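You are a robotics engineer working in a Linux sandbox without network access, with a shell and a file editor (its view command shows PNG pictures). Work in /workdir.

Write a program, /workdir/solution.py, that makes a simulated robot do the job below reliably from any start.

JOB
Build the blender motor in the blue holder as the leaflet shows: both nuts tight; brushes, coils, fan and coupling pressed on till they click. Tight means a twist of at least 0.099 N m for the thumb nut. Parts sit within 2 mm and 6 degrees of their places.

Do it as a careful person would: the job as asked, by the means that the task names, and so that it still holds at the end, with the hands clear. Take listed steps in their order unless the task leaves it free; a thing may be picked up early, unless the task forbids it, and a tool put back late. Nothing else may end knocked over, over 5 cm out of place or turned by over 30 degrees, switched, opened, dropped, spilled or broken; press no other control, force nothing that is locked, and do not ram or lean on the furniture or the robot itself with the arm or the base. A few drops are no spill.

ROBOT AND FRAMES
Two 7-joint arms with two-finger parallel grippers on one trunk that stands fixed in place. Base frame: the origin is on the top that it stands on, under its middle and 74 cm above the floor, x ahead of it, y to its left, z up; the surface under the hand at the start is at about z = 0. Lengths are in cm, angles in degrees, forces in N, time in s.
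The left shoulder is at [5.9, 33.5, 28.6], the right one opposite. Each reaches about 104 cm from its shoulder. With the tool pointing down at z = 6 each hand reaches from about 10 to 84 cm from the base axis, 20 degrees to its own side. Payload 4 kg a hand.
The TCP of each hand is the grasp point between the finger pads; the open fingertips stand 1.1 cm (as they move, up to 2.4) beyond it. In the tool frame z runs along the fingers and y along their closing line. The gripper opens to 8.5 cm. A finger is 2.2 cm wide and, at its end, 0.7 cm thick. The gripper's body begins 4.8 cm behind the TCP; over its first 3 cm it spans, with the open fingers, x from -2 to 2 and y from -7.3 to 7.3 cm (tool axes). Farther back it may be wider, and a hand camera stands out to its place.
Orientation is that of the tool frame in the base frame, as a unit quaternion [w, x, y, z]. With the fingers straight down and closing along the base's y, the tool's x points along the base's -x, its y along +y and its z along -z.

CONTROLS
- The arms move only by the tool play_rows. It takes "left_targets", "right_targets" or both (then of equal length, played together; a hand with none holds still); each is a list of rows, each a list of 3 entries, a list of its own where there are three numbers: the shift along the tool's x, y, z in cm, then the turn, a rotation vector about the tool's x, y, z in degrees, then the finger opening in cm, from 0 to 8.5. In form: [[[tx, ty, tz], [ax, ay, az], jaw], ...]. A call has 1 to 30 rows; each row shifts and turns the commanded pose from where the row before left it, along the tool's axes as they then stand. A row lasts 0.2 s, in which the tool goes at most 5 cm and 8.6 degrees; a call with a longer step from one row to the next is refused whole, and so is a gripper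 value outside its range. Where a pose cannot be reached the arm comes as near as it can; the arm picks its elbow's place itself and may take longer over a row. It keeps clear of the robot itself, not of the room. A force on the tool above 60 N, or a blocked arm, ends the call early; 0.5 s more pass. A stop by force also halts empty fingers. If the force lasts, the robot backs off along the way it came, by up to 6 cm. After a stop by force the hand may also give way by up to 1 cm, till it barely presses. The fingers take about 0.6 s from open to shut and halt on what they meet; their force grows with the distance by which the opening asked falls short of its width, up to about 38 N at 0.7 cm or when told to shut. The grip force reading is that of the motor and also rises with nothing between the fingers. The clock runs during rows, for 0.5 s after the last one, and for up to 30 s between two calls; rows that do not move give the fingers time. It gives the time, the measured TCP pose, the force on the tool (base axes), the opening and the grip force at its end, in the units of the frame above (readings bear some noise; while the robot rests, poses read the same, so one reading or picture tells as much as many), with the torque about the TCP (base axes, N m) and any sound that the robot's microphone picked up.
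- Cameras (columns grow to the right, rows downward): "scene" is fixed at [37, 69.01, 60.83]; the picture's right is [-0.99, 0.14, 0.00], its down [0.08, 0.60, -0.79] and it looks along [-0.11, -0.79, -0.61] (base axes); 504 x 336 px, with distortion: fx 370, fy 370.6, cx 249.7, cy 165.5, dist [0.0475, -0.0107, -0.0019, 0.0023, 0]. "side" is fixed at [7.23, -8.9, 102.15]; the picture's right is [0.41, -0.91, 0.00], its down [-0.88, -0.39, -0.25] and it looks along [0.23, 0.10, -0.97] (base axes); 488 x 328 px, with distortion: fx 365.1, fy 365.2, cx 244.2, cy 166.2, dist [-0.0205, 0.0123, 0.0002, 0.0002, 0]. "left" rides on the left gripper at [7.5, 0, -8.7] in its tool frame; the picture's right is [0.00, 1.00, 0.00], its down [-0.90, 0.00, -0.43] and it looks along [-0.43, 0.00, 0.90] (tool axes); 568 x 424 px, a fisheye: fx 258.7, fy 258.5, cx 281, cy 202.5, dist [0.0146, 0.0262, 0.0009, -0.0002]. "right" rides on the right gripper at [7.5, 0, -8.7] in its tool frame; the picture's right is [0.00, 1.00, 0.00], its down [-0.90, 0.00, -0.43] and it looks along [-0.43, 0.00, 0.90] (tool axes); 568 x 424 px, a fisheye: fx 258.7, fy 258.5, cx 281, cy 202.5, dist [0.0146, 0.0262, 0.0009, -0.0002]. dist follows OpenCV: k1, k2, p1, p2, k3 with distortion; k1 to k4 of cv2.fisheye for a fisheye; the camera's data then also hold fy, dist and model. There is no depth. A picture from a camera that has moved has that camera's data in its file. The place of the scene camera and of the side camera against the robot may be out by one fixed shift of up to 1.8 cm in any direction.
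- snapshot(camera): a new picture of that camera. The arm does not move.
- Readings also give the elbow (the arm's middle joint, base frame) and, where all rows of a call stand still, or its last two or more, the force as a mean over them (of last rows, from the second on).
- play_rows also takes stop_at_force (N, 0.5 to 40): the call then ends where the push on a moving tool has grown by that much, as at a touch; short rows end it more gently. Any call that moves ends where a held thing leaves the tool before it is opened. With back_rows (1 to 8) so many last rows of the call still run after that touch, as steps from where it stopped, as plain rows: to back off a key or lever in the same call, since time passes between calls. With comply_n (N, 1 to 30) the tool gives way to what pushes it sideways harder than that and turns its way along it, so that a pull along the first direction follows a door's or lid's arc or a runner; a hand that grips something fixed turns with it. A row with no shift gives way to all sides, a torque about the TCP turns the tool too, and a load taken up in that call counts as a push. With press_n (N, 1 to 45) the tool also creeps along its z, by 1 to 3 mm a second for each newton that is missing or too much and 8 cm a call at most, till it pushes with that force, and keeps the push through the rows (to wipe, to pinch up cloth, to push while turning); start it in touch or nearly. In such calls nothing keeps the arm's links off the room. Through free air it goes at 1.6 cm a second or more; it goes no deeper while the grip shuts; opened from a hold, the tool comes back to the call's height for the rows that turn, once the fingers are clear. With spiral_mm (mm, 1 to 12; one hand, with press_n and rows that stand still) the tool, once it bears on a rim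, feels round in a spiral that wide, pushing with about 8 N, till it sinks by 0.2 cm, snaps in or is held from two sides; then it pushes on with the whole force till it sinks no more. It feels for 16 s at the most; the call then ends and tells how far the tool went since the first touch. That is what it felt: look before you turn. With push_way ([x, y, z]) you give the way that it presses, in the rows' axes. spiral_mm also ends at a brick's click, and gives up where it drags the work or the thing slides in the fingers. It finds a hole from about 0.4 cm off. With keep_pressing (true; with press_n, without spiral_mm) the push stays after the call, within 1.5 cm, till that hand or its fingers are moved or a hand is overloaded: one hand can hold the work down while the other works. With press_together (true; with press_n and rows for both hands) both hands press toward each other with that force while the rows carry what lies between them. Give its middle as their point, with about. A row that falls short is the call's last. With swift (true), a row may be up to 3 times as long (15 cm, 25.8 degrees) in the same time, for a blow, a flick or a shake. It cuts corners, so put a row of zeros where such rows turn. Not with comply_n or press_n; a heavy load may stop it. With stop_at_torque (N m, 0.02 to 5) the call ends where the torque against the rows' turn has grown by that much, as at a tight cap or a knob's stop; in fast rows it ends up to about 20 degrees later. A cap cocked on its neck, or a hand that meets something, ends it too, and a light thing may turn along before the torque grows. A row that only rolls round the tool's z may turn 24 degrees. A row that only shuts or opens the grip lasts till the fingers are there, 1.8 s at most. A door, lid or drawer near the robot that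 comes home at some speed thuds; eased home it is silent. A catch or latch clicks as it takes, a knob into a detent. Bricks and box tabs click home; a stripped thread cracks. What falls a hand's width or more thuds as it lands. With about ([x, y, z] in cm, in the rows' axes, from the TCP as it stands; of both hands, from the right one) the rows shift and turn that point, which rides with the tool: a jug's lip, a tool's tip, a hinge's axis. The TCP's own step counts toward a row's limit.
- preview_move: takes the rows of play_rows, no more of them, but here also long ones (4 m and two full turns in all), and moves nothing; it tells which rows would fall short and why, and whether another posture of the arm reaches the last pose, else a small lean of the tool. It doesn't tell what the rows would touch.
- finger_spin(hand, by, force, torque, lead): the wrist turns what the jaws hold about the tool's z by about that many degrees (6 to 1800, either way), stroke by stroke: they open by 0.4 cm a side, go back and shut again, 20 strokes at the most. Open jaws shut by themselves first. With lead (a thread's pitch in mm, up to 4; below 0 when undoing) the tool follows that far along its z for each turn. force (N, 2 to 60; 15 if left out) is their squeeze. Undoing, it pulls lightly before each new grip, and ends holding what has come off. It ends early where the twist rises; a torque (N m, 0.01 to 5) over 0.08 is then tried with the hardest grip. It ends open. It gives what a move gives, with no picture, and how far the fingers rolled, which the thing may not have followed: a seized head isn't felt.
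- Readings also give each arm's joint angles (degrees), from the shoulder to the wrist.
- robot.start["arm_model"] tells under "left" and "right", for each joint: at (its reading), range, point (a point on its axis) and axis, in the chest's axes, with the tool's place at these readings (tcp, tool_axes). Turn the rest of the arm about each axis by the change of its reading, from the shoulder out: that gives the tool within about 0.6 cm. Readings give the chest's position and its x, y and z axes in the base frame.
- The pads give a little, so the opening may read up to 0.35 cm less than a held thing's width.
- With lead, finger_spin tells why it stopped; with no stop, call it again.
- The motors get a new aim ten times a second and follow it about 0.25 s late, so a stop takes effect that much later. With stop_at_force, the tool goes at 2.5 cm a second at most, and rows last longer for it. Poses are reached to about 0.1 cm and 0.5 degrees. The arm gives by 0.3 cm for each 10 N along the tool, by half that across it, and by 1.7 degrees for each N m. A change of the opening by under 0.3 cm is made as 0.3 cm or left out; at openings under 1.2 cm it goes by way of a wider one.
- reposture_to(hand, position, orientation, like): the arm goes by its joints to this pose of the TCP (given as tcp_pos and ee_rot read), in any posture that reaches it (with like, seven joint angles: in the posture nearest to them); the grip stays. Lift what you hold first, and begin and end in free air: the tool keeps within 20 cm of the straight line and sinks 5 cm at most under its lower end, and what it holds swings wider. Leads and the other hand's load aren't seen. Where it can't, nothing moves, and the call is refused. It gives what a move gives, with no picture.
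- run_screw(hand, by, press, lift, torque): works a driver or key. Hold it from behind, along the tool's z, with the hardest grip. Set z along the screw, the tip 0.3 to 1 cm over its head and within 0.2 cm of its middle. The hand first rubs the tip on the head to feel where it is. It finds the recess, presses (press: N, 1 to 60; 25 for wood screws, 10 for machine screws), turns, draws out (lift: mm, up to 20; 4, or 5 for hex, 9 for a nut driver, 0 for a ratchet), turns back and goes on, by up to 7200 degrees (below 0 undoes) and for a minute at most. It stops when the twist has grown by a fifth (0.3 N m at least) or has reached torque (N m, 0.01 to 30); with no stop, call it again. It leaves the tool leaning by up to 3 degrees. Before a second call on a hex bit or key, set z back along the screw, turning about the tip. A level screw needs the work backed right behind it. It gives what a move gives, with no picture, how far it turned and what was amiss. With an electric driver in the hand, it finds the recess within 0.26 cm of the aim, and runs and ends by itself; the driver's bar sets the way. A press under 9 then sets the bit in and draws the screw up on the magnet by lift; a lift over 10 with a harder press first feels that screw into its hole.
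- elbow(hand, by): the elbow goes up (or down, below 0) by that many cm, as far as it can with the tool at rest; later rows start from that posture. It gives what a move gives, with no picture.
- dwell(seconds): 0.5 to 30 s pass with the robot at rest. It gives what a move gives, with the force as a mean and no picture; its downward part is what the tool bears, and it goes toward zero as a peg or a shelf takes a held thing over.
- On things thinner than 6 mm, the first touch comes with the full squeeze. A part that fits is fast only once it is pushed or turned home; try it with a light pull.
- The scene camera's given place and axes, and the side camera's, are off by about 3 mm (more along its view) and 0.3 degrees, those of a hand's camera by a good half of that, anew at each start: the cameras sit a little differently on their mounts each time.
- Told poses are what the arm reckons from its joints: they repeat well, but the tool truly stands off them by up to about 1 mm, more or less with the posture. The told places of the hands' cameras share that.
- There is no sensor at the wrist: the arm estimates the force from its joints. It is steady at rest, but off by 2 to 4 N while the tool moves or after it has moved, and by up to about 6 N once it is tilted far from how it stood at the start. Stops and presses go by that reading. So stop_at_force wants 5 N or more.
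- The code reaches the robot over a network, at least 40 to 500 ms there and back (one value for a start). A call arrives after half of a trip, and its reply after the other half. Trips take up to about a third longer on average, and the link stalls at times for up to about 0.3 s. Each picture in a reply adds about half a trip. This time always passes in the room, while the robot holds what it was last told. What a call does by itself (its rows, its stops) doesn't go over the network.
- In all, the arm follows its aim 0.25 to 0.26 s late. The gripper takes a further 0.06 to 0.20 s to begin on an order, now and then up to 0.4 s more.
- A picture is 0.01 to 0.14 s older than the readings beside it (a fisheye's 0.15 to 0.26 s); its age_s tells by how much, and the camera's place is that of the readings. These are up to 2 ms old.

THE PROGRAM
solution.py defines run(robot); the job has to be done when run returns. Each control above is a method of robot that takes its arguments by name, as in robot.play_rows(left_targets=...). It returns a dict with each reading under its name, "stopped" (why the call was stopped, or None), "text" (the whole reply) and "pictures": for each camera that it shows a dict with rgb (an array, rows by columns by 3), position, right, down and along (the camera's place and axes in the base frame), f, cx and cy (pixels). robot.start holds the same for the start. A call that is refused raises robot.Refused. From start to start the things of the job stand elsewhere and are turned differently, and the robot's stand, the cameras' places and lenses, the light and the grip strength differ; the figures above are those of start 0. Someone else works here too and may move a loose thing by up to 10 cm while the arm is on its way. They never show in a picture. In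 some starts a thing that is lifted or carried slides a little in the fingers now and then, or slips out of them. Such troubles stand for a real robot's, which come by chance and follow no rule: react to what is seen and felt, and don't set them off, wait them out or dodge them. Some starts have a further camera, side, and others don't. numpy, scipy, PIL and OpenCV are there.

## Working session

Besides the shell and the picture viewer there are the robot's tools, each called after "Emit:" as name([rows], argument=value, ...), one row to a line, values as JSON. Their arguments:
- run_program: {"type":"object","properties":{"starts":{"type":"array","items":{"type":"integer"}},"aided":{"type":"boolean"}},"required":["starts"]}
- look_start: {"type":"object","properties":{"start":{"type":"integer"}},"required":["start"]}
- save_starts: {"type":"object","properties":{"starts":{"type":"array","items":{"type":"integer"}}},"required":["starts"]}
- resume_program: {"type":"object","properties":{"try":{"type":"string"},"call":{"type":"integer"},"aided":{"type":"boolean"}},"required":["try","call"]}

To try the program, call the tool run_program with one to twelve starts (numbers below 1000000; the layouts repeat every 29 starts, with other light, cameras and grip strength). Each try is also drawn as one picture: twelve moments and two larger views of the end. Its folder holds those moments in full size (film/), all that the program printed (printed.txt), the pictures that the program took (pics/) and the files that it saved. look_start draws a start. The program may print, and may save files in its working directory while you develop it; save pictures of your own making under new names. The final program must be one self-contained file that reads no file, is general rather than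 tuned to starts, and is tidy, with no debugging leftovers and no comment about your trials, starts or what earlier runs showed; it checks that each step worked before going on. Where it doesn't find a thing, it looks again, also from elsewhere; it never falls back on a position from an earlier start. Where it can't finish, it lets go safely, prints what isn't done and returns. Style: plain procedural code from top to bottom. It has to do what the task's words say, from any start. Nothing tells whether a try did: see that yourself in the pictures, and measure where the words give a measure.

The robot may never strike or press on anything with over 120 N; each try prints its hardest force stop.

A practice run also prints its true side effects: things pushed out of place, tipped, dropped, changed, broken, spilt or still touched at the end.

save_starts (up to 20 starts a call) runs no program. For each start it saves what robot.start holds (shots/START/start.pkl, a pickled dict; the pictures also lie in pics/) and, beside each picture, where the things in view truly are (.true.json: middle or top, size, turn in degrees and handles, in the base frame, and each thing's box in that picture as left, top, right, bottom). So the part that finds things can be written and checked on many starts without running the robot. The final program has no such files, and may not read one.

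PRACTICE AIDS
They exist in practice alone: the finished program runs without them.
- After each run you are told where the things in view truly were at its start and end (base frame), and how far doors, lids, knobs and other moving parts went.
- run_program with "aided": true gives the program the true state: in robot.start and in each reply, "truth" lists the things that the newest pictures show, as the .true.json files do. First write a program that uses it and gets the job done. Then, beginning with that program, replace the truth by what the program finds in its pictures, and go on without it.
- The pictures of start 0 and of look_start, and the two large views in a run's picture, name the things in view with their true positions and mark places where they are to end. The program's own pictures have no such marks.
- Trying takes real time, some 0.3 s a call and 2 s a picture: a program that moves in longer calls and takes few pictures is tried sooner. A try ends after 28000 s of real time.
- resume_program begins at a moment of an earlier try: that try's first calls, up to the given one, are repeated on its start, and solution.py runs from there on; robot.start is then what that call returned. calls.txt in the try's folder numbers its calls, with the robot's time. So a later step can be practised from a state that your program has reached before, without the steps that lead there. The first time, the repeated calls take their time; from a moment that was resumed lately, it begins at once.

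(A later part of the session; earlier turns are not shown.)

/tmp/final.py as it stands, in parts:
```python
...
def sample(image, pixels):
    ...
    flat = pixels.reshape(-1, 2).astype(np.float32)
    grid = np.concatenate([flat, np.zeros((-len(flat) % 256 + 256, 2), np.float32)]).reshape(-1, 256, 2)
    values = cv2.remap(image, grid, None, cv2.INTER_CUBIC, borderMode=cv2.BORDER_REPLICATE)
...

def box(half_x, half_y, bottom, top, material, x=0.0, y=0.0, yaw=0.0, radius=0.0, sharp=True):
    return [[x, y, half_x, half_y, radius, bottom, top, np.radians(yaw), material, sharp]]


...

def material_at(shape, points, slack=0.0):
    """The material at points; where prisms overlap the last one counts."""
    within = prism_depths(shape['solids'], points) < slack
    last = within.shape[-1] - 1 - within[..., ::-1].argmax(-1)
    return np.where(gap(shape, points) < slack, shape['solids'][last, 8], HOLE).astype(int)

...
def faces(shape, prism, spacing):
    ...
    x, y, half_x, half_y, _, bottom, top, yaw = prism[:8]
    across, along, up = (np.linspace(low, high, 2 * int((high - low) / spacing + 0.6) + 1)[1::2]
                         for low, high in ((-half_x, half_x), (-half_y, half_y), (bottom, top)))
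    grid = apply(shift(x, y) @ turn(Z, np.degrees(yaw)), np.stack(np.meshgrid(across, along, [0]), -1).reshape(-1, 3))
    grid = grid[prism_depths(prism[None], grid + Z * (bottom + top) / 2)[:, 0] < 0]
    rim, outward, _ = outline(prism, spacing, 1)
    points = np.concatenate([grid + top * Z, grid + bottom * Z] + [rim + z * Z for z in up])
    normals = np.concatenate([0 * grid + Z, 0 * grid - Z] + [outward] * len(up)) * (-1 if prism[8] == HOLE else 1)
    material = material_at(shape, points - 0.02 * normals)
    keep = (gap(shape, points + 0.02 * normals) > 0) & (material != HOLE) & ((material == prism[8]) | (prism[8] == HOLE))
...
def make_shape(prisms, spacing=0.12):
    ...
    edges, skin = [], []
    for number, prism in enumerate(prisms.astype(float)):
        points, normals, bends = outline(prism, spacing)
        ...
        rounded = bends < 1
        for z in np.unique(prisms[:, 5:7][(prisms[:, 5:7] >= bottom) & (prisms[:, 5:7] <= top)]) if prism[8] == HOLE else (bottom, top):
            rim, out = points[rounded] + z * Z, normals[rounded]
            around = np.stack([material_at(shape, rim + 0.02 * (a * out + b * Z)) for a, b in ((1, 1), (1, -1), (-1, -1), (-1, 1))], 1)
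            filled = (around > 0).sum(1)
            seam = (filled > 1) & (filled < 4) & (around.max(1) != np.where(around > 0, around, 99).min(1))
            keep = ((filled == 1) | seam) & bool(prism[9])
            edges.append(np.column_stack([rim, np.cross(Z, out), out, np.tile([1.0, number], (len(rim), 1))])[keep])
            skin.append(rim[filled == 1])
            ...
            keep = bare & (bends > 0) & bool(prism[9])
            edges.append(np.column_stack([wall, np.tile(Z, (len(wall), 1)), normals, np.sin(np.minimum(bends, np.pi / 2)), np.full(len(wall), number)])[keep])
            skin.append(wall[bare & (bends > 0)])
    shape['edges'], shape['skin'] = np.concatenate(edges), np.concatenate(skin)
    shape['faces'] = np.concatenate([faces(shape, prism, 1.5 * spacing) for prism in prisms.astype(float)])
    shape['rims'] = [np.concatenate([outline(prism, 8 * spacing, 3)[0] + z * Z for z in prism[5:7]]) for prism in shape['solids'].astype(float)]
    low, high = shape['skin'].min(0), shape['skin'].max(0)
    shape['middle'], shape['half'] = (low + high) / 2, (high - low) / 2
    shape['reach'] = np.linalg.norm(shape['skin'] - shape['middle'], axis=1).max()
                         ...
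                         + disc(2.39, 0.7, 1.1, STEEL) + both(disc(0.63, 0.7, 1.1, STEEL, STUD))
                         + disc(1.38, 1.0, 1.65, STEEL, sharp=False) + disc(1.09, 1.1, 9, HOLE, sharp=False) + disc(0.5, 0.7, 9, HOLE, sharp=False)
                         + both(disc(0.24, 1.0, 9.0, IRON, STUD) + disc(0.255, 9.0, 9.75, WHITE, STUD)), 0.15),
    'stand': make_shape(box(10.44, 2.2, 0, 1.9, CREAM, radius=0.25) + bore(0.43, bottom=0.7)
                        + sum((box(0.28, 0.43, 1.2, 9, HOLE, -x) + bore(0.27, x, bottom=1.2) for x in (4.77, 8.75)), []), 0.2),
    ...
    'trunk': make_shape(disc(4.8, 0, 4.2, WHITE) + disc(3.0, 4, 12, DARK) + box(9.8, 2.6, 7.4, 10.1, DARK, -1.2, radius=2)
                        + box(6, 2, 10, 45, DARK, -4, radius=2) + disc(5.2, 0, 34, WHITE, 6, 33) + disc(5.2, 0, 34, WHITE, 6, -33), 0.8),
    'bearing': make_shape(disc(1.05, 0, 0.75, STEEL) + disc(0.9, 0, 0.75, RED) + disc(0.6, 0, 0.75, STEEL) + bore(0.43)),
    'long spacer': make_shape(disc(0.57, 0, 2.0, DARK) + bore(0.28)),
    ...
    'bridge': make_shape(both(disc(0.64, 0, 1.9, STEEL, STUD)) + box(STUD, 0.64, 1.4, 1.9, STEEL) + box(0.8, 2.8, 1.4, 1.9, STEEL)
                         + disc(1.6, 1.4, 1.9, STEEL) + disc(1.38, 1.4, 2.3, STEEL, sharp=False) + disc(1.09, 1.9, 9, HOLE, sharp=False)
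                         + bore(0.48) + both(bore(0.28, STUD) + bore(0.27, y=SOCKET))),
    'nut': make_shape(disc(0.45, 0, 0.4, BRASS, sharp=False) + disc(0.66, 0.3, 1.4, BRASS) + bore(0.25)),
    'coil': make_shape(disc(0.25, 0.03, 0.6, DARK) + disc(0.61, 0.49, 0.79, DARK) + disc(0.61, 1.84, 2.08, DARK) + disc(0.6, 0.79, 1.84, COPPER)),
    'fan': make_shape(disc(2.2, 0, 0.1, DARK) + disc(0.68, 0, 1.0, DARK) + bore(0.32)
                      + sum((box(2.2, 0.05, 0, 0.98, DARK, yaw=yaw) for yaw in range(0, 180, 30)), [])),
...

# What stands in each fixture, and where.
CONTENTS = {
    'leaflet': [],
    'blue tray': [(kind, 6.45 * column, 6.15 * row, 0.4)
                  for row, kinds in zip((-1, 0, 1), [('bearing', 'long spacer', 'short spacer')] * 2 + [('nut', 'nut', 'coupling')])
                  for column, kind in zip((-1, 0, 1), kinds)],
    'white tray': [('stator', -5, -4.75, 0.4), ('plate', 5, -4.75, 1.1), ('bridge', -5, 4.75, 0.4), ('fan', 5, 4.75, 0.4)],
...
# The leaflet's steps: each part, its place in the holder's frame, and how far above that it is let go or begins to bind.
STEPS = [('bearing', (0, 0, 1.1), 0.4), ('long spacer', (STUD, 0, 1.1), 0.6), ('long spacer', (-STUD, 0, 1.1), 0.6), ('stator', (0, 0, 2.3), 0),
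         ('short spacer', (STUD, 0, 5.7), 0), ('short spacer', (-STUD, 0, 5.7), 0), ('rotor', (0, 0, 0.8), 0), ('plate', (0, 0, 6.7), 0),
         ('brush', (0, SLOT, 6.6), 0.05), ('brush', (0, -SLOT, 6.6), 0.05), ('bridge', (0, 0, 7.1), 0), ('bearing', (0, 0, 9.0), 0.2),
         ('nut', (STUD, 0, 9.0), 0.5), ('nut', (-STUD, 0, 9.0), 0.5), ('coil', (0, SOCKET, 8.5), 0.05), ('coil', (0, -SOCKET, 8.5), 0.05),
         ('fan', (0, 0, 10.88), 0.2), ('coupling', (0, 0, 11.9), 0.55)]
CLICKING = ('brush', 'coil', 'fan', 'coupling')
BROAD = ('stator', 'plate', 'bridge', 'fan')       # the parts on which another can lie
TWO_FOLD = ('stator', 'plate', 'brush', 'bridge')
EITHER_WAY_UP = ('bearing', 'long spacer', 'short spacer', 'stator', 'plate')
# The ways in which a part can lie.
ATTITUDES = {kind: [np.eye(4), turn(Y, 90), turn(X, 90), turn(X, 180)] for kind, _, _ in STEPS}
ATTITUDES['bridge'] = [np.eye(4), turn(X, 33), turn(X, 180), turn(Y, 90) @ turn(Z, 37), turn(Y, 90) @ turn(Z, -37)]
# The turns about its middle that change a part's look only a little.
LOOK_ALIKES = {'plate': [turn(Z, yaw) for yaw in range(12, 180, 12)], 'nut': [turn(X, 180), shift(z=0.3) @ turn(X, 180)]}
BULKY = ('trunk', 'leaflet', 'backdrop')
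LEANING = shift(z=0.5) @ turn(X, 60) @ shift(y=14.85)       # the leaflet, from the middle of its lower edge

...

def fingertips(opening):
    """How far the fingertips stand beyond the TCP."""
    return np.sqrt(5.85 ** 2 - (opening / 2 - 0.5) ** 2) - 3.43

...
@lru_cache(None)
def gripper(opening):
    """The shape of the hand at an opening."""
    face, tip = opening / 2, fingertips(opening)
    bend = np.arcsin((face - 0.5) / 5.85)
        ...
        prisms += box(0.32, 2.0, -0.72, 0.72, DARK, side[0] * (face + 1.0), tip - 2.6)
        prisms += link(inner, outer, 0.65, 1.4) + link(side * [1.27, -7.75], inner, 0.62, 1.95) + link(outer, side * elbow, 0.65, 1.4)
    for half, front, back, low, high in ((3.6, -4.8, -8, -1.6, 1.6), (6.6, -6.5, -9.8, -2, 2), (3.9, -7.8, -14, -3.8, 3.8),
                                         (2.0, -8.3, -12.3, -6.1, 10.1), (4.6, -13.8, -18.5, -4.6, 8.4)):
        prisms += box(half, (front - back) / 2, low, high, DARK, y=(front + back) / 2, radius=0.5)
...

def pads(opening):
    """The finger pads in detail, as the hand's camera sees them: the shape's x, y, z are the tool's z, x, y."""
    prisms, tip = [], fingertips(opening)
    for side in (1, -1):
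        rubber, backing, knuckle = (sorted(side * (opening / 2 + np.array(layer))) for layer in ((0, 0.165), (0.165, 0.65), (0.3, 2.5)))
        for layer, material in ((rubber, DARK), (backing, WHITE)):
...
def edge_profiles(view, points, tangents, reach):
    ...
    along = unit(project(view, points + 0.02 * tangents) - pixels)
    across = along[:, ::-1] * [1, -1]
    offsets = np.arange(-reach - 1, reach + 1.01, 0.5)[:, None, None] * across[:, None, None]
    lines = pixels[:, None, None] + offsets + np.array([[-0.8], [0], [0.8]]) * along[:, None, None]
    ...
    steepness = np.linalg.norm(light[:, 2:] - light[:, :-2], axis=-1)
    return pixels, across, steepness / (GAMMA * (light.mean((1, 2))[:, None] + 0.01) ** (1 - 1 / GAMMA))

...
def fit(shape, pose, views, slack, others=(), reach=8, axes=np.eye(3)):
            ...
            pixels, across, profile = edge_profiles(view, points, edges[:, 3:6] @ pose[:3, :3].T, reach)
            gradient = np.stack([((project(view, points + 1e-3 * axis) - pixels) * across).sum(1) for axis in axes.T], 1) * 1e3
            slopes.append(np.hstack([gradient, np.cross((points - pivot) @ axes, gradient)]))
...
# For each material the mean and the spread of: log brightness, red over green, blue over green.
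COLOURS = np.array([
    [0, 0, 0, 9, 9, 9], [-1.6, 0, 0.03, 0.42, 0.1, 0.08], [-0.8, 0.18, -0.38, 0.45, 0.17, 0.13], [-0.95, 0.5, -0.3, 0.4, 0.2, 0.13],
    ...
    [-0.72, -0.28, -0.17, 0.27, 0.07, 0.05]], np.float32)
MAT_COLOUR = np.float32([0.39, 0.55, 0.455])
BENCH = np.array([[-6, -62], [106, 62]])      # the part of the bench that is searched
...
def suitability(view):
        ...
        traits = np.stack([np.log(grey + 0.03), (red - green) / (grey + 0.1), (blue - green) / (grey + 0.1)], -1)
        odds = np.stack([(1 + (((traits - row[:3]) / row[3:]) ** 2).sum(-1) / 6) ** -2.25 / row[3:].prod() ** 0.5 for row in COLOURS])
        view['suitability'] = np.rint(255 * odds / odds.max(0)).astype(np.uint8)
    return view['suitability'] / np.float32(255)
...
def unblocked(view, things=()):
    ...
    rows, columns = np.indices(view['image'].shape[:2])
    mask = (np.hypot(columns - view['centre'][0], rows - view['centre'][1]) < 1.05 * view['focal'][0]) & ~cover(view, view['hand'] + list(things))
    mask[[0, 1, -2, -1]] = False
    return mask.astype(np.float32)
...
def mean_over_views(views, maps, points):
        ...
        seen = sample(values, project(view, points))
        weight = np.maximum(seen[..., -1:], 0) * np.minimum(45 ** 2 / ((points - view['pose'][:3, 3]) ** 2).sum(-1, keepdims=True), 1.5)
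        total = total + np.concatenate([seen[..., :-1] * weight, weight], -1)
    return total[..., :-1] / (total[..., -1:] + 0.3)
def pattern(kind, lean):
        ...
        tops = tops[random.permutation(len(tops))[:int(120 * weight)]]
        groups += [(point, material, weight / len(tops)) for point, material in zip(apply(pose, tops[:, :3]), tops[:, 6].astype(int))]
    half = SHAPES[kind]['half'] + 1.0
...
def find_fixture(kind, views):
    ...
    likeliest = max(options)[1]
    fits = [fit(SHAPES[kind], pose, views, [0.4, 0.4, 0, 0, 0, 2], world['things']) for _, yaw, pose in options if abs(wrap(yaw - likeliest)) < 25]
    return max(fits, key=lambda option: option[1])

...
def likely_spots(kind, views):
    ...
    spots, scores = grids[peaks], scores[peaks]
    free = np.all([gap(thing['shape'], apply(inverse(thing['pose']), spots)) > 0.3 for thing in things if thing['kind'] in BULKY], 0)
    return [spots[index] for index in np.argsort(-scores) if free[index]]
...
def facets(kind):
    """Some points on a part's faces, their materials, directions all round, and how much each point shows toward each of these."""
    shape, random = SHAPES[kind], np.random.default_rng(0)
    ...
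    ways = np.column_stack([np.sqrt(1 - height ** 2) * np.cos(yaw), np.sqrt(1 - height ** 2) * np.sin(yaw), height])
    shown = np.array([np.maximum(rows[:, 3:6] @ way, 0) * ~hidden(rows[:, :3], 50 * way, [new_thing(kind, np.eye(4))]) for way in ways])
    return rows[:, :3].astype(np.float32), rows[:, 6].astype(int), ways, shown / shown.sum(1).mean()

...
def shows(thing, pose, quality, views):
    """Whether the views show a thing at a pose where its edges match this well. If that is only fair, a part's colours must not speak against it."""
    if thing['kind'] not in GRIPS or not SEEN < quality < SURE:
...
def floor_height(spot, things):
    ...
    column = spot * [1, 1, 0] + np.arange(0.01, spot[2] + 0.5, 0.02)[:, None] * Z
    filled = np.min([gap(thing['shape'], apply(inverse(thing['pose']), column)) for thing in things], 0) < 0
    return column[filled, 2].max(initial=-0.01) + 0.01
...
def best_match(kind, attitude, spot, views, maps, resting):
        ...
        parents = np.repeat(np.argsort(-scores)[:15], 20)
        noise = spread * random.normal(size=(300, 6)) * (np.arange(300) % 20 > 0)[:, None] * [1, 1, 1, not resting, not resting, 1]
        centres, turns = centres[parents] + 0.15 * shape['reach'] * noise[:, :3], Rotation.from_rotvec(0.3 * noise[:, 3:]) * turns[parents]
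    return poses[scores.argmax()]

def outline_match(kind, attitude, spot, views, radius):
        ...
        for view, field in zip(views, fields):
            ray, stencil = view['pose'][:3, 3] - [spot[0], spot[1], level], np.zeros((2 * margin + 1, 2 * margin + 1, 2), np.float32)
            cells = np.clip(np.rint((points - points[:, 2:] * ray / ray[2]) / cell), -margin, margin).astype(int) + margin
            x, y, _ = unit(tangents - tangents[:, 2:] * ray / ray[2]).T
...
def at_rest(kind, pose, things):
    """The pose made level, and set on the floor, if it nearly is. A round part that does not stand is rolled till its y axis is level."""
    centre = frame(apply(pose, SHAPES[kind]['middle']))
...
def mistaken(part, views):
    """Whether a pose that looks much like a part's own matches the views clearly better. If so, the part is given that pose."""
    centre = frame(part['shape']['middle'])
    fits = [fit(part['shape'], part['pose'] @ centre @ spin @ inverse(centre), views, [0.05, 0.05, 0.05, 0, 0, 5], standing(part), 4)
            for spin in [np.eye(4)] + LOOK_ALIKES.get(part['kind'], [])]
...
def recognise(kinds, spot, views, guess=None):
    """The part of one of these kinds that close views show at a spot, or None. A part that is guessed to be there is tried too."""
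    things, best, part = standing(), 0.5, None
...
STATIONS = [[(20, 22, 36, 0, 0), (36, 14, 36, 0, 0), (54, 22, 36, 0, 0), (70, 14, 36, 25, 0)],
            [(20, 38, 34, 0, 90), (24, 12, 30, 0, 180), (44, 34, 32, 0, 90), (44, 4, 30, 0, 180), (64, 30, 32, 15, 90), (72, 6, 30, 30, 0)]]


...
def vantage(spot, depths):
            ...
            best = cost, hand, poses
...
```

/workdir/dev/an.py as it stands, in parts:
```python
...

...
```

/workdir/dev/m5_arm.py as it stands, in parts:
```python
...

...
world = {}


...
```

```bash
cd /workdir/dev; cp /tmp/final.py /tmp/final_before.py; cat > /tmp/ed.py <<'E'
from sub import *
f='m2_shapes.py'
sub(f, """        for z in np.unique(prisms[:, 5:7][(prisms[:, 5:7] >= bottom) & (prisms[:, 5:7] <= top)]) if prism[8] == HOLE else (bottom, top):
""", """        levels = np.unique(prisms[:, 5:7])
        for z in levels[(levels >= bottom) & (levels <= top)] if prism[8] == HOLE else (bottom, top):
""")
sub(f, """            around = np.stack([material_at(shape, rim + 0.02 * (a * out + b * Z)) for a, b in ((1, 1), (1, -1), (-1, -1), (-1, 1))], 1)
""", """            around = np.stack([material_at(shape, rim + 0.02 * (a * out + b * Z)) for a, b in product((1, -1), (1, -1))], 1)
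""")
sub(f, """            edges.append(np.column_stack([wall, np.tile(Z, (len(wall), 1)), normals, np.sin(np.minimum(bends, np.pi / 2)), np.full(len(wall), number)])[keep])
""", """            edges.append(np.column_stack([wall, 0 * wall + Z, normals, np.sin(np.minimum(bends, np.pi / 2))])[keep])
""")
sub(f, "out, np.tile([1.0, number], (len(rim), 1))])[keep])", "out, np.ones(len(rim))])[keep])")
sub(f, "    for number, prism in enumerate(prisms.astype(float)):", "    for prism in prisms.astype(float):")
sub(f, """    shape['rims'] = [np.concatenate([outline(prism, 8 * spacing, 3)[0] + z * Z for z in prism[5:7]]) for prism in shape['solids'].astype(float)]
""", """    shape['rims'] = [np.concatenate([outline(prism, 8 * spacing, 3)[0] + z * Z for z in prism[5:7]])
                     for prism in shape['solids'].astype(float)]
""")
sub(f, """    across, along, up = (np.linspace(low, high, 2 * int((high - low) / spacing + 0.6) + 1)[1::2]
                         for low, high""", """    xs, ys, zs = (np.linspace(low, high, 2 * int((high - low) / spacing + 0.6) + 1)[1::2]
                  for low, high""")
sub(f, "np.meshgrid(across, along, [0])", "np.meshgrid(xs, ys, [0])")
sub(f, "[rim + z * Z for z in up]", "[rim + z * Z for z in zs]")
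sub(f, "[outward] * len(up)", "[outward] * len(zs)")
sub(f, "def box(half_x, half_y, bottom, top, material, x=0.0, y=0.0, yaw=0.0, radius=0.0, sharp=True):\n", "def box(half_x, half_y, bottom, top, material, x=0.0, y=0.0, yaw=0.0, radius=0.0, sharp=True):\n    \"\"\"A list of one prism; such lists are added up to make a shape.\"\"\"\n")
sub(f, "def material_at(shape, points, slack=0.0):", "def material_at(shape, points):")
sub(f, "points) < slack\n", "points) < 0\n")
sub(f, "gap(shape, points) < slack,", "gap(shape, points) < 0,")

f='m3_parts.py'
sub(f, """                         + disc(1.38, 1.0, 1.65, STEEL, sharp=False) + disc(1.09, 1.1, 9, HOLE, sharp=False) + disc(0.5, 0.7, 9, HOLE, sharp=False)
""", """                         + disc(1.38, 1.0, 1.65, STEEL, sharp=False)
                         + disc(1.09, 1.1, 9, HOLE, sharp=False) + disc(0.5, 0.7, 9, HOLE, sharp=False)
""")
sub(f, """ + disc(5.2, 0, 34, WHITE, 6, 33) + disc""", """
                        + disc(5.2, 0, 34, WHITE, 6, 33) + disc""")
sub(f, """ + disc(1.38, 1.4, 2.3, STEEL, sharp=False) + disc(1.09, 1.9, 9, HOLE, sharp=False)
                         + bore(0.48) + both""", """ + disc(1.38, 1.4, 2.3, STEEL, sharp=False)
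                         + disc(1.09, 1.9, 9, HOLE, sharp=False) + bore(0.48) + both""")
sub(f, """ + disc(0.61, 1.84, 2.08, DARK) + disc(0.6, 0.79, 1.84, COPPER)),""", """ + disc(0.61, 1.84, 2.08, DARK)
                       + disc(0.6, 0.79, 1.84, COPPER)),""")
sub(f, """# What stands in each fixture, and where.
CONTENTS = {""", """# What stands in each fixture, and where.
BLUE_ROWS = {-6.15: ('bearing', 'long spacer', 'short spacer'), 0: ('bearing', 'long spacer', 'short spacer'),
             6.15: ('nut', 'nut', 'coupling')}
CONTENTS = {""")
sub(f, """[(kind, 6.45 * column, 6.15 * row, 0.4)
                  for row, kinds in zip((-1, 0, 1), [('bearing', 'long spacer', 'short spacer')] * 2 + [('nut', 'nut', 'coupling')])
                  for column, kind in zip((-1, 0, 1), kinds)],""", """[(kind, x, y, 0.4) for y, kinds in BLUE_ROWS.items() for x, kind in zip((-6.45, 0, 6.45), kinds)],""")
s=open(f).read(); a=s.index("STEPS = ["); b=s.index("CLICKING =")
open(f,'w').write(s[:a]+"""STEPS = [
    ('bearing', (0, 0, 1.1), 0.4),
    ('long spacer', (STUD, 0, 1.1), 0.6), ('long spacer', (-STUD, 0, 1.1), 0.6),
    ('stator', (0, 0, 2.3), 0),
    ('short spacer', (STUD, 0, 5.7), 0), ('short spacer', (-STUD, 0, 5.7), 0),
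    ('rotor', (0, 0, 0.8), 0),
    ('plate', (0, 0, 6.7), 0),
    ('brush', (0, SLOT, 6.6), 0.05), ('brush', (0, -SLOT, 6.6), 0.05),
    ('bridge', (0, 0, 7.1), 0),
    ('bearing', (0, 0, 9.0), 0.2),
    ('nut', (STUD, 0, 9.0), 0.5), ('nut', (-STUD, 0, 9.0), 0.5),
    ('coil', (0, SOCKET, 8.5), 0.05), ('coil', (0, -SOCKET, 8.5), 0.05),
    ('fan', (0, 0, 10.88), 0.2),
    ('coupling', (0, 0, 11.9), 0.55),
]
"""+s[b:])
sub(f, """ + link(side * [1.27, -7.75], inner, 0.62, 1.95) + link(outer, side * elbow, 0.65, 1.4)
""", """ + link(side * [1.27, -7.75], inner, 0.62, 1.95)
        prisms += link(outer, side * elbow, 0.65, 1.4)
""")
sub(f, """(sorted(side * (opening / 2 + np.array(layer))) for layer in ((0, 0.165), (0.165, 0.65), (0.3, 2.5)))""", """np.sort(side * (width / 2 + np.array([(0, 0.165), (0.165, 0.65), (0.3, 2.5)])))""")
sub(f, "def fingertips(opening):\n    \"\"\"How far the fingertips stand beyond the TCP.\"\"\"\n    return np.sqrt(5.85 ** 2 - (opening / 2", "def fingertips(width):\n    \"\"\"How far the fingertips stand beyond the TCP when they are this wide open.\"\"\"\n    return np.sqrt(5.85 ** 2 - (width / 2")
sub(f, "def gripper(opening):\n    \"\"\"The shape of the hand at an opening.\"\"\"\n    face, tip = opening / 2, fingertips(opening)", "def gripper(width):\n    \"\"\"The shape of the hand when it is this wide open.\"\"\"\n    face, tip = width / 2, fingertips(width)")
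sub(f, "def pads(opening):", "def pads(width):")
sub(f, "[], fingertips(opening)", "[], fingertips(width)")

f='m4_fit.py'
s=open(f).read().replace('across =','normals =').replace('* across[','* normals[').replace('pixels, across,','pixels, normals,').replace('* across)','* normals)'); open(f,'w').write(s)

f='m5_arm.py'
sub(f, '''"""Joint angles that reach the pose, one set for each swivel of the elbow. The shoulder and the wrist always bend the same way."""''', '''"""Joint angles that reach the pose, one set for each swivel of the elbow. Shoulder and wrist always bend the same way."""''')
sub(f, """position=pose[:3, 3].tolist(), orientation=quaternion.tolist(), like=like.tolist())""", """position=pose[:3, 3].tolist(), orientation=quaternion, like=like.tolist())""")
sub(f, "as_quat(), 1)\n        try", "as_quat(), 1).tolist()\n        try")
sub(f, """ > min(margin, at_first + 0.04 * k) for k in range(1, count + 1))""", """ > min(margin, at_first + 0.04 * k)
               for k in range(1, count + 1))""")
sub(f, """ + [0] * 3, reach=12) for depth in (-0.3, 0, 0.3)]
        seen, quality = max(trials, key=lambda trial: trial[1])""", """ + [0] * 3, reach=12)
                  for depth in (-0.3, 0, 0.3)]
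        seen, _ = max(trials, key=lambda trial: trial[1])""")
sub(f, "offsets[-1], quality)", "offsets[-1], _)")
sub(f, "strain, joints = best_posture(hand, [there] + poses)", "_, joints = best_posture(hand, [there] + poses)")
sub(f, "strain, joints = best_posture(hand, [there])", "_, joints = best_posture(hand, [there])")
sub(f, "def hand_at(pose, opening):\n    return {'shape': gripper(round(opening, 1))", "def hand_at(pose, width):\n    return {'shape': gripper(round(width, 1))")

f='m6_find.py'
s=open(f).read(); a=s.index("COLOURS = np.array(["); b=s.index("MAT_COLOUR =")
rows=eval(s[a+len("COLOURS = np.array("):s.index(", np.float32)",a)])
names='HOLE DARK BRASS COPPER RED ORANGE BROWN IRON STEEL WHITE CREAM BLUE SKY MAT'.split()
open(f,'w').write(s[:a]+"COLOURS = np.float32([\n"+''.join(("    %s,"%r).ljust(48)+"# %s\n"%n for r,n in zip(rows,names))+"])\n"+s[b:])
sub(f, """ ** -2.25 / row[3:].prod() ** 0.5 for row in COLOURS])""", """ ** -2.25 / row[3:].prod() ** 0.5
                         for row in COLOURS])""")
sub(f, """    mask = (np.hypot(columns - view['centre'][0], rows - view['centre'][1]) < 1.05 * view['focal'][0]) & ~cover(view, view['hand'] + list(things))
""", """    mask = np.hypot(columns - view['centre'][0], rows - view['centre'][1]) < 1.05 * view['focal'][0]
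    mask &= ~cover(view, view['hand'] + list(things))
""")
sub(f, """        weight = np.maximum(seen[..., -1:], 0) * np.minimum(45 ** 2 / ((points - view['pose'][:3, 3]) ** 2).sum(-1, keepdims=True), 1.5)
""", """        nearness = np.minimum(45 ** 2 / ((points - view['pose'][:3, 3]) ** 2).sum(-1, keepdims=True), 1.5)
        weight = np.maximum(seen[..., -1:], 0) * nearness
""")
sub(f, """[(point, material, weight / len(tops)) for point, material in zip(apply(pose, tops[:, :3]), tops[:, 6].astype(int))]""", """[(apply(pose, top[:3]), int(top[6]), weight / len(tops)) for top in tops]""")
sub(f, """world['things']) for _, yaw, pose in options if abs""", """world['things'])
            for _, yaw, pose in options if abs""")
sub(f, """    free = np.all([gap(thing['shape'], apply(inverse(thing['pose']), spots)) > 0.3 for thing in things if thing['kind'] in BULKY], 0)""", """    free = np.all([gap_to(thing, spots) > 0.3 for thing in things if thing['kind'] in BULKY], 0)""")
sub(f, """np.min([gap(thing['shape'], apply(inverse(thing['pose']), column)) for thing in things], 0)""", """np.min([gap_to(thing, column) for thing in things], 0)""")
sub(f, '''"""Some points on a part's faces, their materials, directions all round, and how much each point shows toward each of these."""''', '''"""Some points on a part's faces, their materials, directions all round, and how much each point shows in each direction."""''')
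sub(f, """    shown = np.array([np.maximum(rows[:, 3:6] @ way, 0) * ~hidden(rows[:, :3], 50 * way, [new_thing(kind, np.eye(4))]) for way in ways])
""", """    itself = [new_thing(kind, np.eye(4))]
    shown = np.array([np.maximum(rows[:, 3:6] @ way, 0) * ~hidden(rows[:, :3], 50 * way, itself) for way in ways])
""")
sub(f, '''"""Whether the views show a thing at a pose where its edges match this well. If that is only fair, a part's colours must not speak against it."""''', '''"""Whether a thing is at a pose where its edges match this well. If that is only fair, a part's colours have a say."""''')
sub(f, """        noise = spread * random.normal(size=(300, 6)) * (np.arange(300) % 20 > 0)[:, None] * [1, 1, 1, not resting, not resting, 1]
        centres, turns = centres[parents] + 0.15 * shape['reach'] * noise[:, :3], Rotation.from_rotvec(0.3 * noise[:, 3:]) * turns[parents]
""", """        noise = spread * random.normal(size=(300, 6)) * [1, 1, 1, not resting, not resting, 1]
        noise[::20] = 0
        centres = centres[parents] + 0.15 * shape['reach'] * noise[:, :3]
        turns = Rotation.from_rotvec(0.3 * noise[:, 3:]) * turns[parents]
""")
sub(f, """            ray, stencil = view['pose'][:3, 3] - [spot[0], spot[1], level], np.zeros((2 * margin + 1, 2 * margin + 1, 2), np.float32)
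""", """            ray = view['pose'][:3, 3] - [spot[0], spot[1], level]
            stencil = np.zeros((2 * margin + 1, 2 * margin + 1, 2), np.float32)
""")
sub(f, '''"""The pose made level, and set on the floor, if it nearly is. A round part that does not stand is rolled till its y axis is level."""''', '''"""The pose made level, and set on the floor, if it nearly is. A round part that lies is rolled till its y axis is level."""''')
sub(f, """    centre = frame(part['shape']['middle'])
    fits = [fit(part['shape'], part['pose'] @ centre @ spin @ inverse(centre), views, [0.05, 0.05, 0.05, 0, 0, 5], standing(part), 4)""", """    centre, slack = frame(part['shape']['middle']), [0.05, 0.05, 0.05, 0, 0, 5]
    fits = [fit(part['shape'], part['pose'] @ centre @ spin @ inverse(centre), views, slack, standing(part), 4)""")
sub(f, '''"""The part of one of these kinds that close views show at a spot, or None. A part that is guessed to be there is tried too."""''', '''"""The part of one of these kinds that close views show at a spot, or None. A part guessed to be there is tried too."""''')

f='m5_arm.py'
sub(f, "def lowest(body):", '''def gap_to(thing, points):
    """Signed distance of base-frame points from a thing."""
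    return gap(thing['shape'], apply(inverse(thing['pose']), points))


def lowest(body):''')
sub(f, "    return gap(other['shape'], apply(inverse(other['pose']) @ one['pose'], one['shape']['skin'])).min()", "    return gap_to(other, apply(one['pose'], one['shape']['skin'])).min()")
sub(f, "if gap(body['shape'], apply(inverse(body['pose']), middle(thing))) <", "if gap_to(body, middle(thing)) <")
sub(f, """    gaps = [gap(thing['shape'], apply(inverse(thing['pose']), points[len(upper) * (thing['kind'] == 'trunk'):])).min()
            for thing in standing() if thing['kind'] in BULKY]""", """    gaps = [gap_to(thing, points[len(upper):] if thing['kind'] == 'trunk' else points).min()
            for thing in standing() if thing['kind'] in BULKY]""")

f='m7_grasp.py'
sub(f, "TILTS = sorted({wrap(quarter + sign * tilt) for quarter in (0, 90, 180, 270) for sign in (1, -1) for tilt in (0, 12, 22, 30, 38, 45)})", "TILTS = sorted({wrap(90 * quarter + sign * tilt) for quarter, sign, tilt in product(range(4), (1, -1), (0, 12, 22, 30, 38, 45))})")
sub(f, '''"""The tool's poses in the part's frame, from a deep bite to a shallow one, each with the share of the faces that it covers."""''', '''"""The tool's poses in the part's frame, from a deep bite to a shallow one, each with the share of the faces it covers."""''')
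sub(f, """        hand = hand_at(hold, width + 0.3)
        if covered > 0.25 and gap(hand['shape'], apply(inverse(hand['pose']), SHAPES[kind]['skin'])).min() > 0:""", """        if covered > 0.25 and gap_to(hand_at(hold, width + 0.3), SHAPES[kind]['skin']).min() > 0:""")
sub(f, """ < 20 for who, where in world['failed'])""", """ < 20
               for who, where in world['failed'])""")
sub(f, """        (starts, first_lean), (ends, last_lean) = reachable(poses, direction, 61), reachable(np.array(goals), direction, most_lean)
""", """        starts, first_lean = reachable(poses, direction, 61)
        ends, last_lean = reachable(np.array(goals), direction, most_lean)
""")
sub(f, "[gap(thing['shape'], apply(inverse(thing['pose']), spots)) - 4", "[gap_to(thing, spots) - 4")
sub(f, """        plans = [(plan_move(part, [shift(z=drop) @ place for place in places], range(len(GRIPS[kind])), **options), drop) for drop in drops]
""", """        plans = [(plan_move(part, [shift(z=drop) @ place for place in places], range(len(GRIPS[kind])), **options), drop)
                 for drop in drops]
""")
sub(f, """            plan = best_plan([place for sign in (1, -1) for place in free_places(part, turn(X if kind == 'bridge' else Y, sign * lean))])
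""", """            axis = X if kind == 'bridge' else Y
            plan = best_plan(free_places(part, turn(axis, lean)) + free_places(part, turn(axis, -lean)))
""")
sub(f, """    round_it = np.array([radius * turn(Z, yaw)[:3, 0] for radius in part['shape']['reach'] + np.arange(0, 2.1, 0.5) for yaw in range(0, 360, 15)])
""", """    radii = part['shape']['reach'] + np.arange(0, 2.1, 0.5)
    round_it = np.array([radius * turn(Z, yaw)[:3, 0] for radius, yaw in product(radii, range(0, 360, 15))])
""")
sub(f, '''"""A hand, the pose at which its closed fingertips stand just over a part, and the first of the ways that it can go from there; or None."""''', '''"""A hand, its pose with the closed fingertips just over a part, and the first of the ways that it can go; or None."""''')
sub(f, """[frame(way) @ pose])) for hand, pose in product(HANDS, poses)]
        for hand, pose, strain, joints in sorted(options, key=lambda option: option[2] + 0.1 * angle(option[1][:3, 2], -Z) + 4 * failures(*option[:2])):
""", """[frame(way) @ pose]))
                   for hand, pose in product(HANDS, poses)]
        options.sort(key=lambda option: option[2] + 0.1 * angle(option[1][:3, 2], -Z) + 4 * failures(*option[:2]))
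        for hand, pose, strain, joints in options:
""")
sub(f, "def plan_move(part, goals, numbers, most_lean=61, offsets=OFFSETS, play=PLAY, skews=(0,)):", "def plan_move(part, goals, numbers, most_lean=61, spare=PLAY, skews=(0,)):")
sub(f, "for offset in offsets if", "for offset in OFFSETS if")
sub(f, "(width, width + play)", "(width, width + spare)")
sub(f, "[1], play)", "[1], spare)")
sub(f, "play=0.4", "spare=0.4")
sub(f, "OFFSETS = (0, -0.2, 0.2, -0.45, 0.45, -0.75, 0.75)\n", "OFFSETS = (0, -0.2, 0.2, -0.45, 0.45, -0.75, 0.75)      # of the fingers from the middle of the faces\n")
sub(f, "TILTS = sorted", "# The sides from which the fingers may come, as turns round the closing line.\nTILTS = sorted")

f='m8_look.py'
sub(f, """(44, 4, 30, 0, 180), (64, 30""", """(44, 4, 30, 0, 180),
             (64, 30""")
sub(f, """ > 1 for pose, angles in zip(poses, joints)):""", """ > 1
                                  for pose, angles in zip(poses, joints)):""")
sub(f, "gap(thing['shape'], apply(inverse(thing['pose']), spot)) < 3", "gap_to(thing, spot) < 3")

f='m9_job.py'
sub(f, """    drop, pixels = (pose - lower)[2, 3], np.diff([project(view, apply(where, part['shape']['middle'])) for where in (pose, lower)], axis=0)
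""", """    drop = (pose - lower)[2, 3]
    pixels = project(view, apply(lower, part['shape']['middle'])) - project(view, apply(pose, part['shape']['middle']))
""")
sub(f, """    reached = any(glide(hand, part['pose'] @ hold, stop_at_force=7) for _ in range(2))      # the force reading may stop it once in free air
""", """    # The force reading may stop the hand once in free air.
    reached = any(glide(hand, part['pose'] @ hold, stop_at_force=7) for _ in range(2))
""")
sub(f, """    mouth = next((height for height in np.arange(12, 0, -0.2) if clearance({**part, 'pose': shift(z=height) @ goal}, standing(), 0.2) < 0.15), 0) + 0.4
""", """    # The mouth is the height over the goal at which the part is still just clear of everything.
    mouth = 0.4 + next((height for height in np.arange(12, 0, -0.2)
                        if clearance({**part, 'pose': shift(z=height) @ goal}, standing(), 0.2) < 0.15), 0)
""")
sub(f, "for along, across in PROBES[:count]:", "for along, athwart in PROBES[:count]:")
sub(f, "+ across * tool(hand)", "+ athwart * tool(hand)")
sub(f, "mouth, along, across)", "mouth, along, athwart)")
sub(f, """        hand = reach_over(part, [over @ turn(Z, yaw) for yaw in range(0, 360, 90)], 1.3 if part['kind'] in ('fan', 'bearing') else 0)
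""", """        width = 1.3 if part['kind'] in ('fan', 'bearing') else 0        # these have the shaft between the fingers
        hand = reach_over(part, [over @ turn(Z, yaw) for yaw in range(0, 360, 90)], width)
""")
sub(f, '''"""Drags a part that the fingers cannot go round with their closed tips: into its pocket if it lies on the rim, else to more room."""''', '''"""Drags a part that cannot be gripped under the fingertips: into its pocket if it lies on the rim, else to more room."""''')
sub(f, """    neighbours = [other for other in sorted(loose(part, *but), key=lambda other: separation(other, part)) if separation(other, part) < 6]
    if not (any(shift_part(other) for other in in_the_way(part, *but)) or (part['pose'][2, 2] > 0.94 and fit_part(part, place, short))
            or shift_part(part) or any(shift_part(other) for other in neighbours)):
        drag(part, goal)
        forget(part)
        raise Trouble('there is no way to take the %s' % kind)
""", """    if any(shift_part(other) for other in in_the_way(part, *but)):
        return
    if part['pose'][2, 2] > 0.94 and fit_part(part, place, short):
        return
    neighbours = sorted(loose(part, *but), key=lambda other: separation(other, part))
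    if shift_part(part) or any(shift_part(other) for other in neighbours if separation(other, part) < 6):
        return
    drag(part, goal)
    forget(part)
    raise Trouble('there is no way to take the %s' % kind)
""")
sub(f, """lost=[], inspected=[], failed=[], clicks=0,
                 held=""", """lost=[], inspected=[], failed=[],
                 errand=None, clicks=0, held=""")
sub(f, "errand=None, clicks=0", "clicks=0")
sub(f, """for part in world['things'] if 'place' in part and part['kind'] in CLICKING""", """for part in world['things']
               if 'place' in part and part['kind'] in CLICKING""")
sub('m5_arm.py', """# What the program knows: the robot, its last reading, the things on the bench, and for each hand the pose and
# opening last asked for, its camera's correction and what it holds.
""", """# What the program knows:
#   robot, reading      the robot and its last reply
#   things              everything whose pose is known; the fixtures are also kept under their own names
#   lost, inspected     the parts that are not where they were, and the spots that have been looked at closely
#   errand, failed      the hand and pose last made for, and those where something went wrong
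#   clicks              how many were heard since the last grip or push
#   aim, jaw            for each hand, the pose and the opening last asked for
#   mount, held         for each hand, its camera's pose on the tool and the part that it holds
""")
E
PYTHONPATH=.:$PYTHONPATH python3 /tmp/ed.py; ./fin.sh; python3 lint.py; awk 'length($0)>130 && !/#dbg$/{print FILENAME":"FNR": "$0}' m[1-9]_*.py; grep -n "edges\[:, 10\|\[:, 10\]" m*.py; cat > /tmp/cmp.py <<'E'
import numpy as np
A={};B={}
exec(open('/tmp/final_before.py').read(),A); exec(open('/tmp/final.py').read(),B)
def same(a,b):
    return all(np.allclose(a[k][...,:10] if k=='edges' else a[k],b[k]) for k in ('edges','skin','faces','middle','half','solids','holes')) and all(np.allclose(x,y) for x,y in zip(a['rims'],b['rims']))
print(all(same(A['SHAPES'][k],B['SHAPES'][k]) for k in A['SHAPES']), same(A['pads'](8.5),B['pads'](8.5)), same(A['gripper'](3.),B['gripper'](3.)))
for k in ('STEPS','CONTENTS','TILTS','STATIONS'): print(k,A[k]==B[k])
print((A['COLOURS']==B['COLOURS']).all())
for k in A['CONTENTS']:
    a,b=A['pattern'](k,np.eye(4)),B['pattern'](k,np.eye(4)); print(all(np.allclose(x[0],y[0]) and x[1:]==y[1:] for x,y in zip(a,b)),end=' ')
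E
python3 /tmp/cmp.py
```

```text
unused top ['run']
True True True
STEPS True
CONTENTS True
TILTS True
STATIONS True
True
True True True True True 
```

```bash
cd /workdir/dev; python3 t7.py 036_start254 2>&1 | grep -v ^fixture | cut -c1-100; cat t6.py | head -30; cat p2.py | head -40
```

```text
036_start254
   fixture leaflet 1.281 160 -> [ 34.92 -18.4   -0.  ] -178.986 q 0.527 [0.2  0.21 0.2  0.19 0.19 0.
   fixture blue tray 2.107 180 -> [18.86  1.36 -0.  ] -179.224 q 0.637 [0.2  0.21 0.24 0.26 0.64 0.6
   fixture white tray 2.049 164 -> [72.97  3.28  0.  ] 164.472 q 0.689 [0.21 0.24 0.25 0.28 0.4  0.6
   fixture stand 1.848 168 -> [ 45.77 -10.91  -0.  ] 169.227 q 0.568 [0.18 0.25 0.27 0.27 0.37 0.57 
   fixture holder 1.687 180 -> [44.89  5.15 -0.  ] 179.763 q 0.632 [0.32 0.36 0.4  0.46 0.63 0.63 0.
   lost [] time 14
exec(open('p2.py').read().split("if __name__")[0])
import time
def log(*a):
    if a[0].startswith('plan drag'): print(*a)
for fn,kind in (('035_start226/world1052','coil'),('035_start230/world829','bridge'),('035_start230/world724','bridge'),('034_start201/world'+sys.argv[1],'bearing')):
    load('../runs/'+fn+'.pkl'); world['things']+=world['lost']
    for p in [p for p in loose() if p['kind']==kind]:
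        t0=time.time(); w=ways_out(p); print(fn,middle(p),len(w),np.round(w[:3],1).tolist()); plan_drag(p,w); print(time.time()-t0)
exec(open('an.py').read())
import time
def log(*a): pass
def load(fn):
    d,kind,place,_=pickle.load(open(fn,'rb')); world.update(d); world['inspected']=[]; world['failed']=[]
    for t in world['things']+world['lost']: t['shape']=SHAPES[t['kind']]
def first_world(n): return sorted(glob.glob(rundir(n)+'/world*.pkl'),key=lambda f:int(f.split('world')[-1][:-4]))[0]
if __name__=='__main__':
  load(first_world(sys.argv[1])); spot=np.array(eval(sys.argv[2]),float); rnd=np.random.default_rng(1)
  for kind in sys.argv[3].split(',') if len(sys.argv)>3 else GRIPS:
    world['things']=[t for t in world['things'] if t['kind']!=kind]
    for n,att in enumerate(ATTITUDES[kind]):
      for rep in range(int(sys.argv[4]) if len(sys.argv)>4 else 1):
        if n==2 and kind not in TWO_FOLD or n==3 and kind in EITHER_WAY_UP or n==0 and kind not in ('plate','bridge','fan','rotor'): continue
        p=new_thing(kind,att); p['pose']=at_rest(kind,shift(*spot)@turn(Z,rnd.uniform(0,360))@laid_down(kind,att),standing())
        world['things'].append(p); t0=time.time(); print(kind,att[2,:3].round(1),end=': ')
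        for k in range(4):
            plan=plan_regrip(p)
            if not plan: print('NONE',end=' '); break
            p['pose']=plan['goal']; drop=lowest(p); p['pose']=shift(z=-drop*(kind!='rotor' or p['pose'][2,2]<0.9))@p['pose']
            print(plan['hand'][0],'%.0f g%d t%d o%.1f c%.2f p%.1f'%plan['dbg'],'drop %.2f up %.1f'%(drop,p['pose'][2,2]),end=' > ')
            if p['pose'][2,2]>0.9 or kind=='fan' and p['pose'][2,2]>0.2: break
            if kind=='bridge' and p['pose'][2,2]>0.2: p['pose']=shift(*middle(p)[:2])@turn(Z,heading(p['pose'][:3,0]))@laid_down(kind,turn(X,33*np.sign(p['pose'][2,1])))
        world['things'].pop(); print(' %.0fs'%(time.time()-t0),flush=True)
```

```bash
cd /workdir/dev; sed -i "s/'%.0f g%d t%d o%.1f c%.2f p%.1f'%plan\['dbg'\]/'%.0f w%.1f c%.2f p%.1f'%plan['dbg']/" p2.py; timeout 200 python3 p2.py 037_start266 '(50,25,0)' bridge,coil,fan,nut 2>&1 | head -20; w=$(ls ../runs/034_start201 | grep world | tail -1 | tr -dc 0-9); timeout 200 python3 t6.py $w 2>&1 | cut -c1-200 | head -12; head -20 t3.py; cmp /tmp/final.py ../solution.py && echo same
```

```text
bridge [0. 0. 1.]: l 0 w5.6 c1.00 p0.9 drop 0.00 up 1.0 >  2s
bridge [0.  0.5 0.8]: l 4 w5.8 c1.00 p0.9 drop 0.00 up 1.0 >  1s
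bridge [ 0.  0. -1.]: l 12 w5.8 c0.99 p0.9 drop 0.00 up 0.3 > l 4 w5.8 c1.00 p0.9 drop 0.00 up 1.0 >  1s
bridge [-0.8  0.6  0. ]: l 9 w1.9 c0.83 p0.9 drop 0.00 up 0.6 > l 4 w5.8 c1.00 p0.9 drop 0.00 up 1.0 >  3s
bridge [-0.8 -0.6  0. ]: l 9 w1.9 c0.83 p0.9 drop 0.00 up 0.6 > l 4 w5.8 c0.96 p0.9 drop 0.00 up 1.0 >  1s
coil [-1.  0.  0.]: r 13 w1.2 c0.53 p0.9 drop 0.00 up 1.0 >  1s
coil [ 0.  0. -1.]: l 13 w1.2 c0.39 p0.9 drop 0.00 up 0.0 > l 12 w1.2 c0.53 p0.9 drop 0.00 up 1.0 >  2s
fan [0. 0. 1.]: l 2 w4.4 c0.74 p0.9 drop 0.00 up 1.0 >  1s
fan [-1.  0.  0.]: r 9 w4.4 c0.98 p0.9 drop 0.35 up 1.0 >  1s
fan [ 0.  0. -1.]: l 12 w4.4 c0.72 p0.9 drop 0.00 up 0.3 >  1s
nut [-1.  0.  0.]: r 14 w1.3 c0.35 p0.9 drop 0.00 up 1.0 >  0s
nut [ 0.  0. -1.]: l 13 w1.3 c0.46 p0.9 drop 0.35 up 0.0 > r 14 w1.3 c0.35 p0.9 drop 0.00 up 1.0 >  1s
035_start226/world1052 [45.198 -6.566  0.607] 36 [[-2.2, 1.2, 0.0], [-2.5, 0.0, 0.0], [-1.7, 1.0, 0.0]]
plan drag coil right [-2.165  1.25   0.   ] [-0. -0. -1.] [ 0.866  0.5   -0.   ]
0.35054636001586914
035_start226/world1052 [27.109 16.773  1.007] 18 [[0.0, 2.5, 0.0], [1.3, 2.2, 0.0], [0.0, 2.0, 0.0]]
plan drag coil right [0.  2.5 0. ] [-0.  0. -1.] [ 1. -0. -0.]
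0.20159196853637695
035_start230/world829 [ 81.834 -15.817   1.309] 124 [[-6.5, -3.8, 0.0], [-6.1, -3.5, 0.0], [-5.6, -3.3, 0.0]]
plan drag bridge right [-6.495 -3.75   0.   ] [ 0.296  0.171 -0.94 ] [0.814 0.47  0.342]
0.5266408920288086
035_start230/world724 [75.782 -7.456 17.911] 156 [[-6.5, 3.7, 0.0], [-6.1, 3.5, 0.0], [-7.5, 0.0, 0.0]]
plan drag bridge right [-6.495  3.75   0.   ] [ 0.296  0.171 -0.94 ] [0.814 0.47  0.342]
0.5424854755401611
exec(open('an.py').read())
import re
# every first inspection after a loss: try the landing guesses of all of that kind's places
for run in sys.argv[1:]:
    L=open(rundir(run)+'/log.txt').read().split('\n'); I=inspections(run); n=-1; lost=None
    for l in L:
        if l.startswith('forget'): m=re.match(r'forget (.*) \[(.*)\]',l); lost=(m[1],np.array([float(x) for x in m[2].split()]))
        if not l.startswith('inspect'): continue
        n+=1
        if not lost: continue
        (kind,pos),lost=lost,None
        kinds,spot,vs,T=I[n]; world.update(things=T,held={'left':None,'right':None})
        for t in T:
            if t['kind'] in CONTENTS: world[t['kind']]=t
        goals=[world['holder']['pose']@shift(*p)@shift(z=s*(k not in CLICKING)) for k,p,s in STEPS if k==kind]
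        goals=[g for g in goals if np.linalg.norm(g[:2,3]-pos[:2])<1.5 and not any(t['kind']==kind and distance(t['pose'],g)<0.8 for t in T)]
        if not goals or not vs: continue
        guess={**new_thing(kind,frame(pos-SHAPES[kind]['middle'])),'goal':goals[0]}
        res=[]; log=lambda *a: res.append(a) if a[0]=='   ?' and a[2]==0.12 else None
        p=recognise([kind],middle({**guess,'pose':goals[0]}),vs,guess)
same
```

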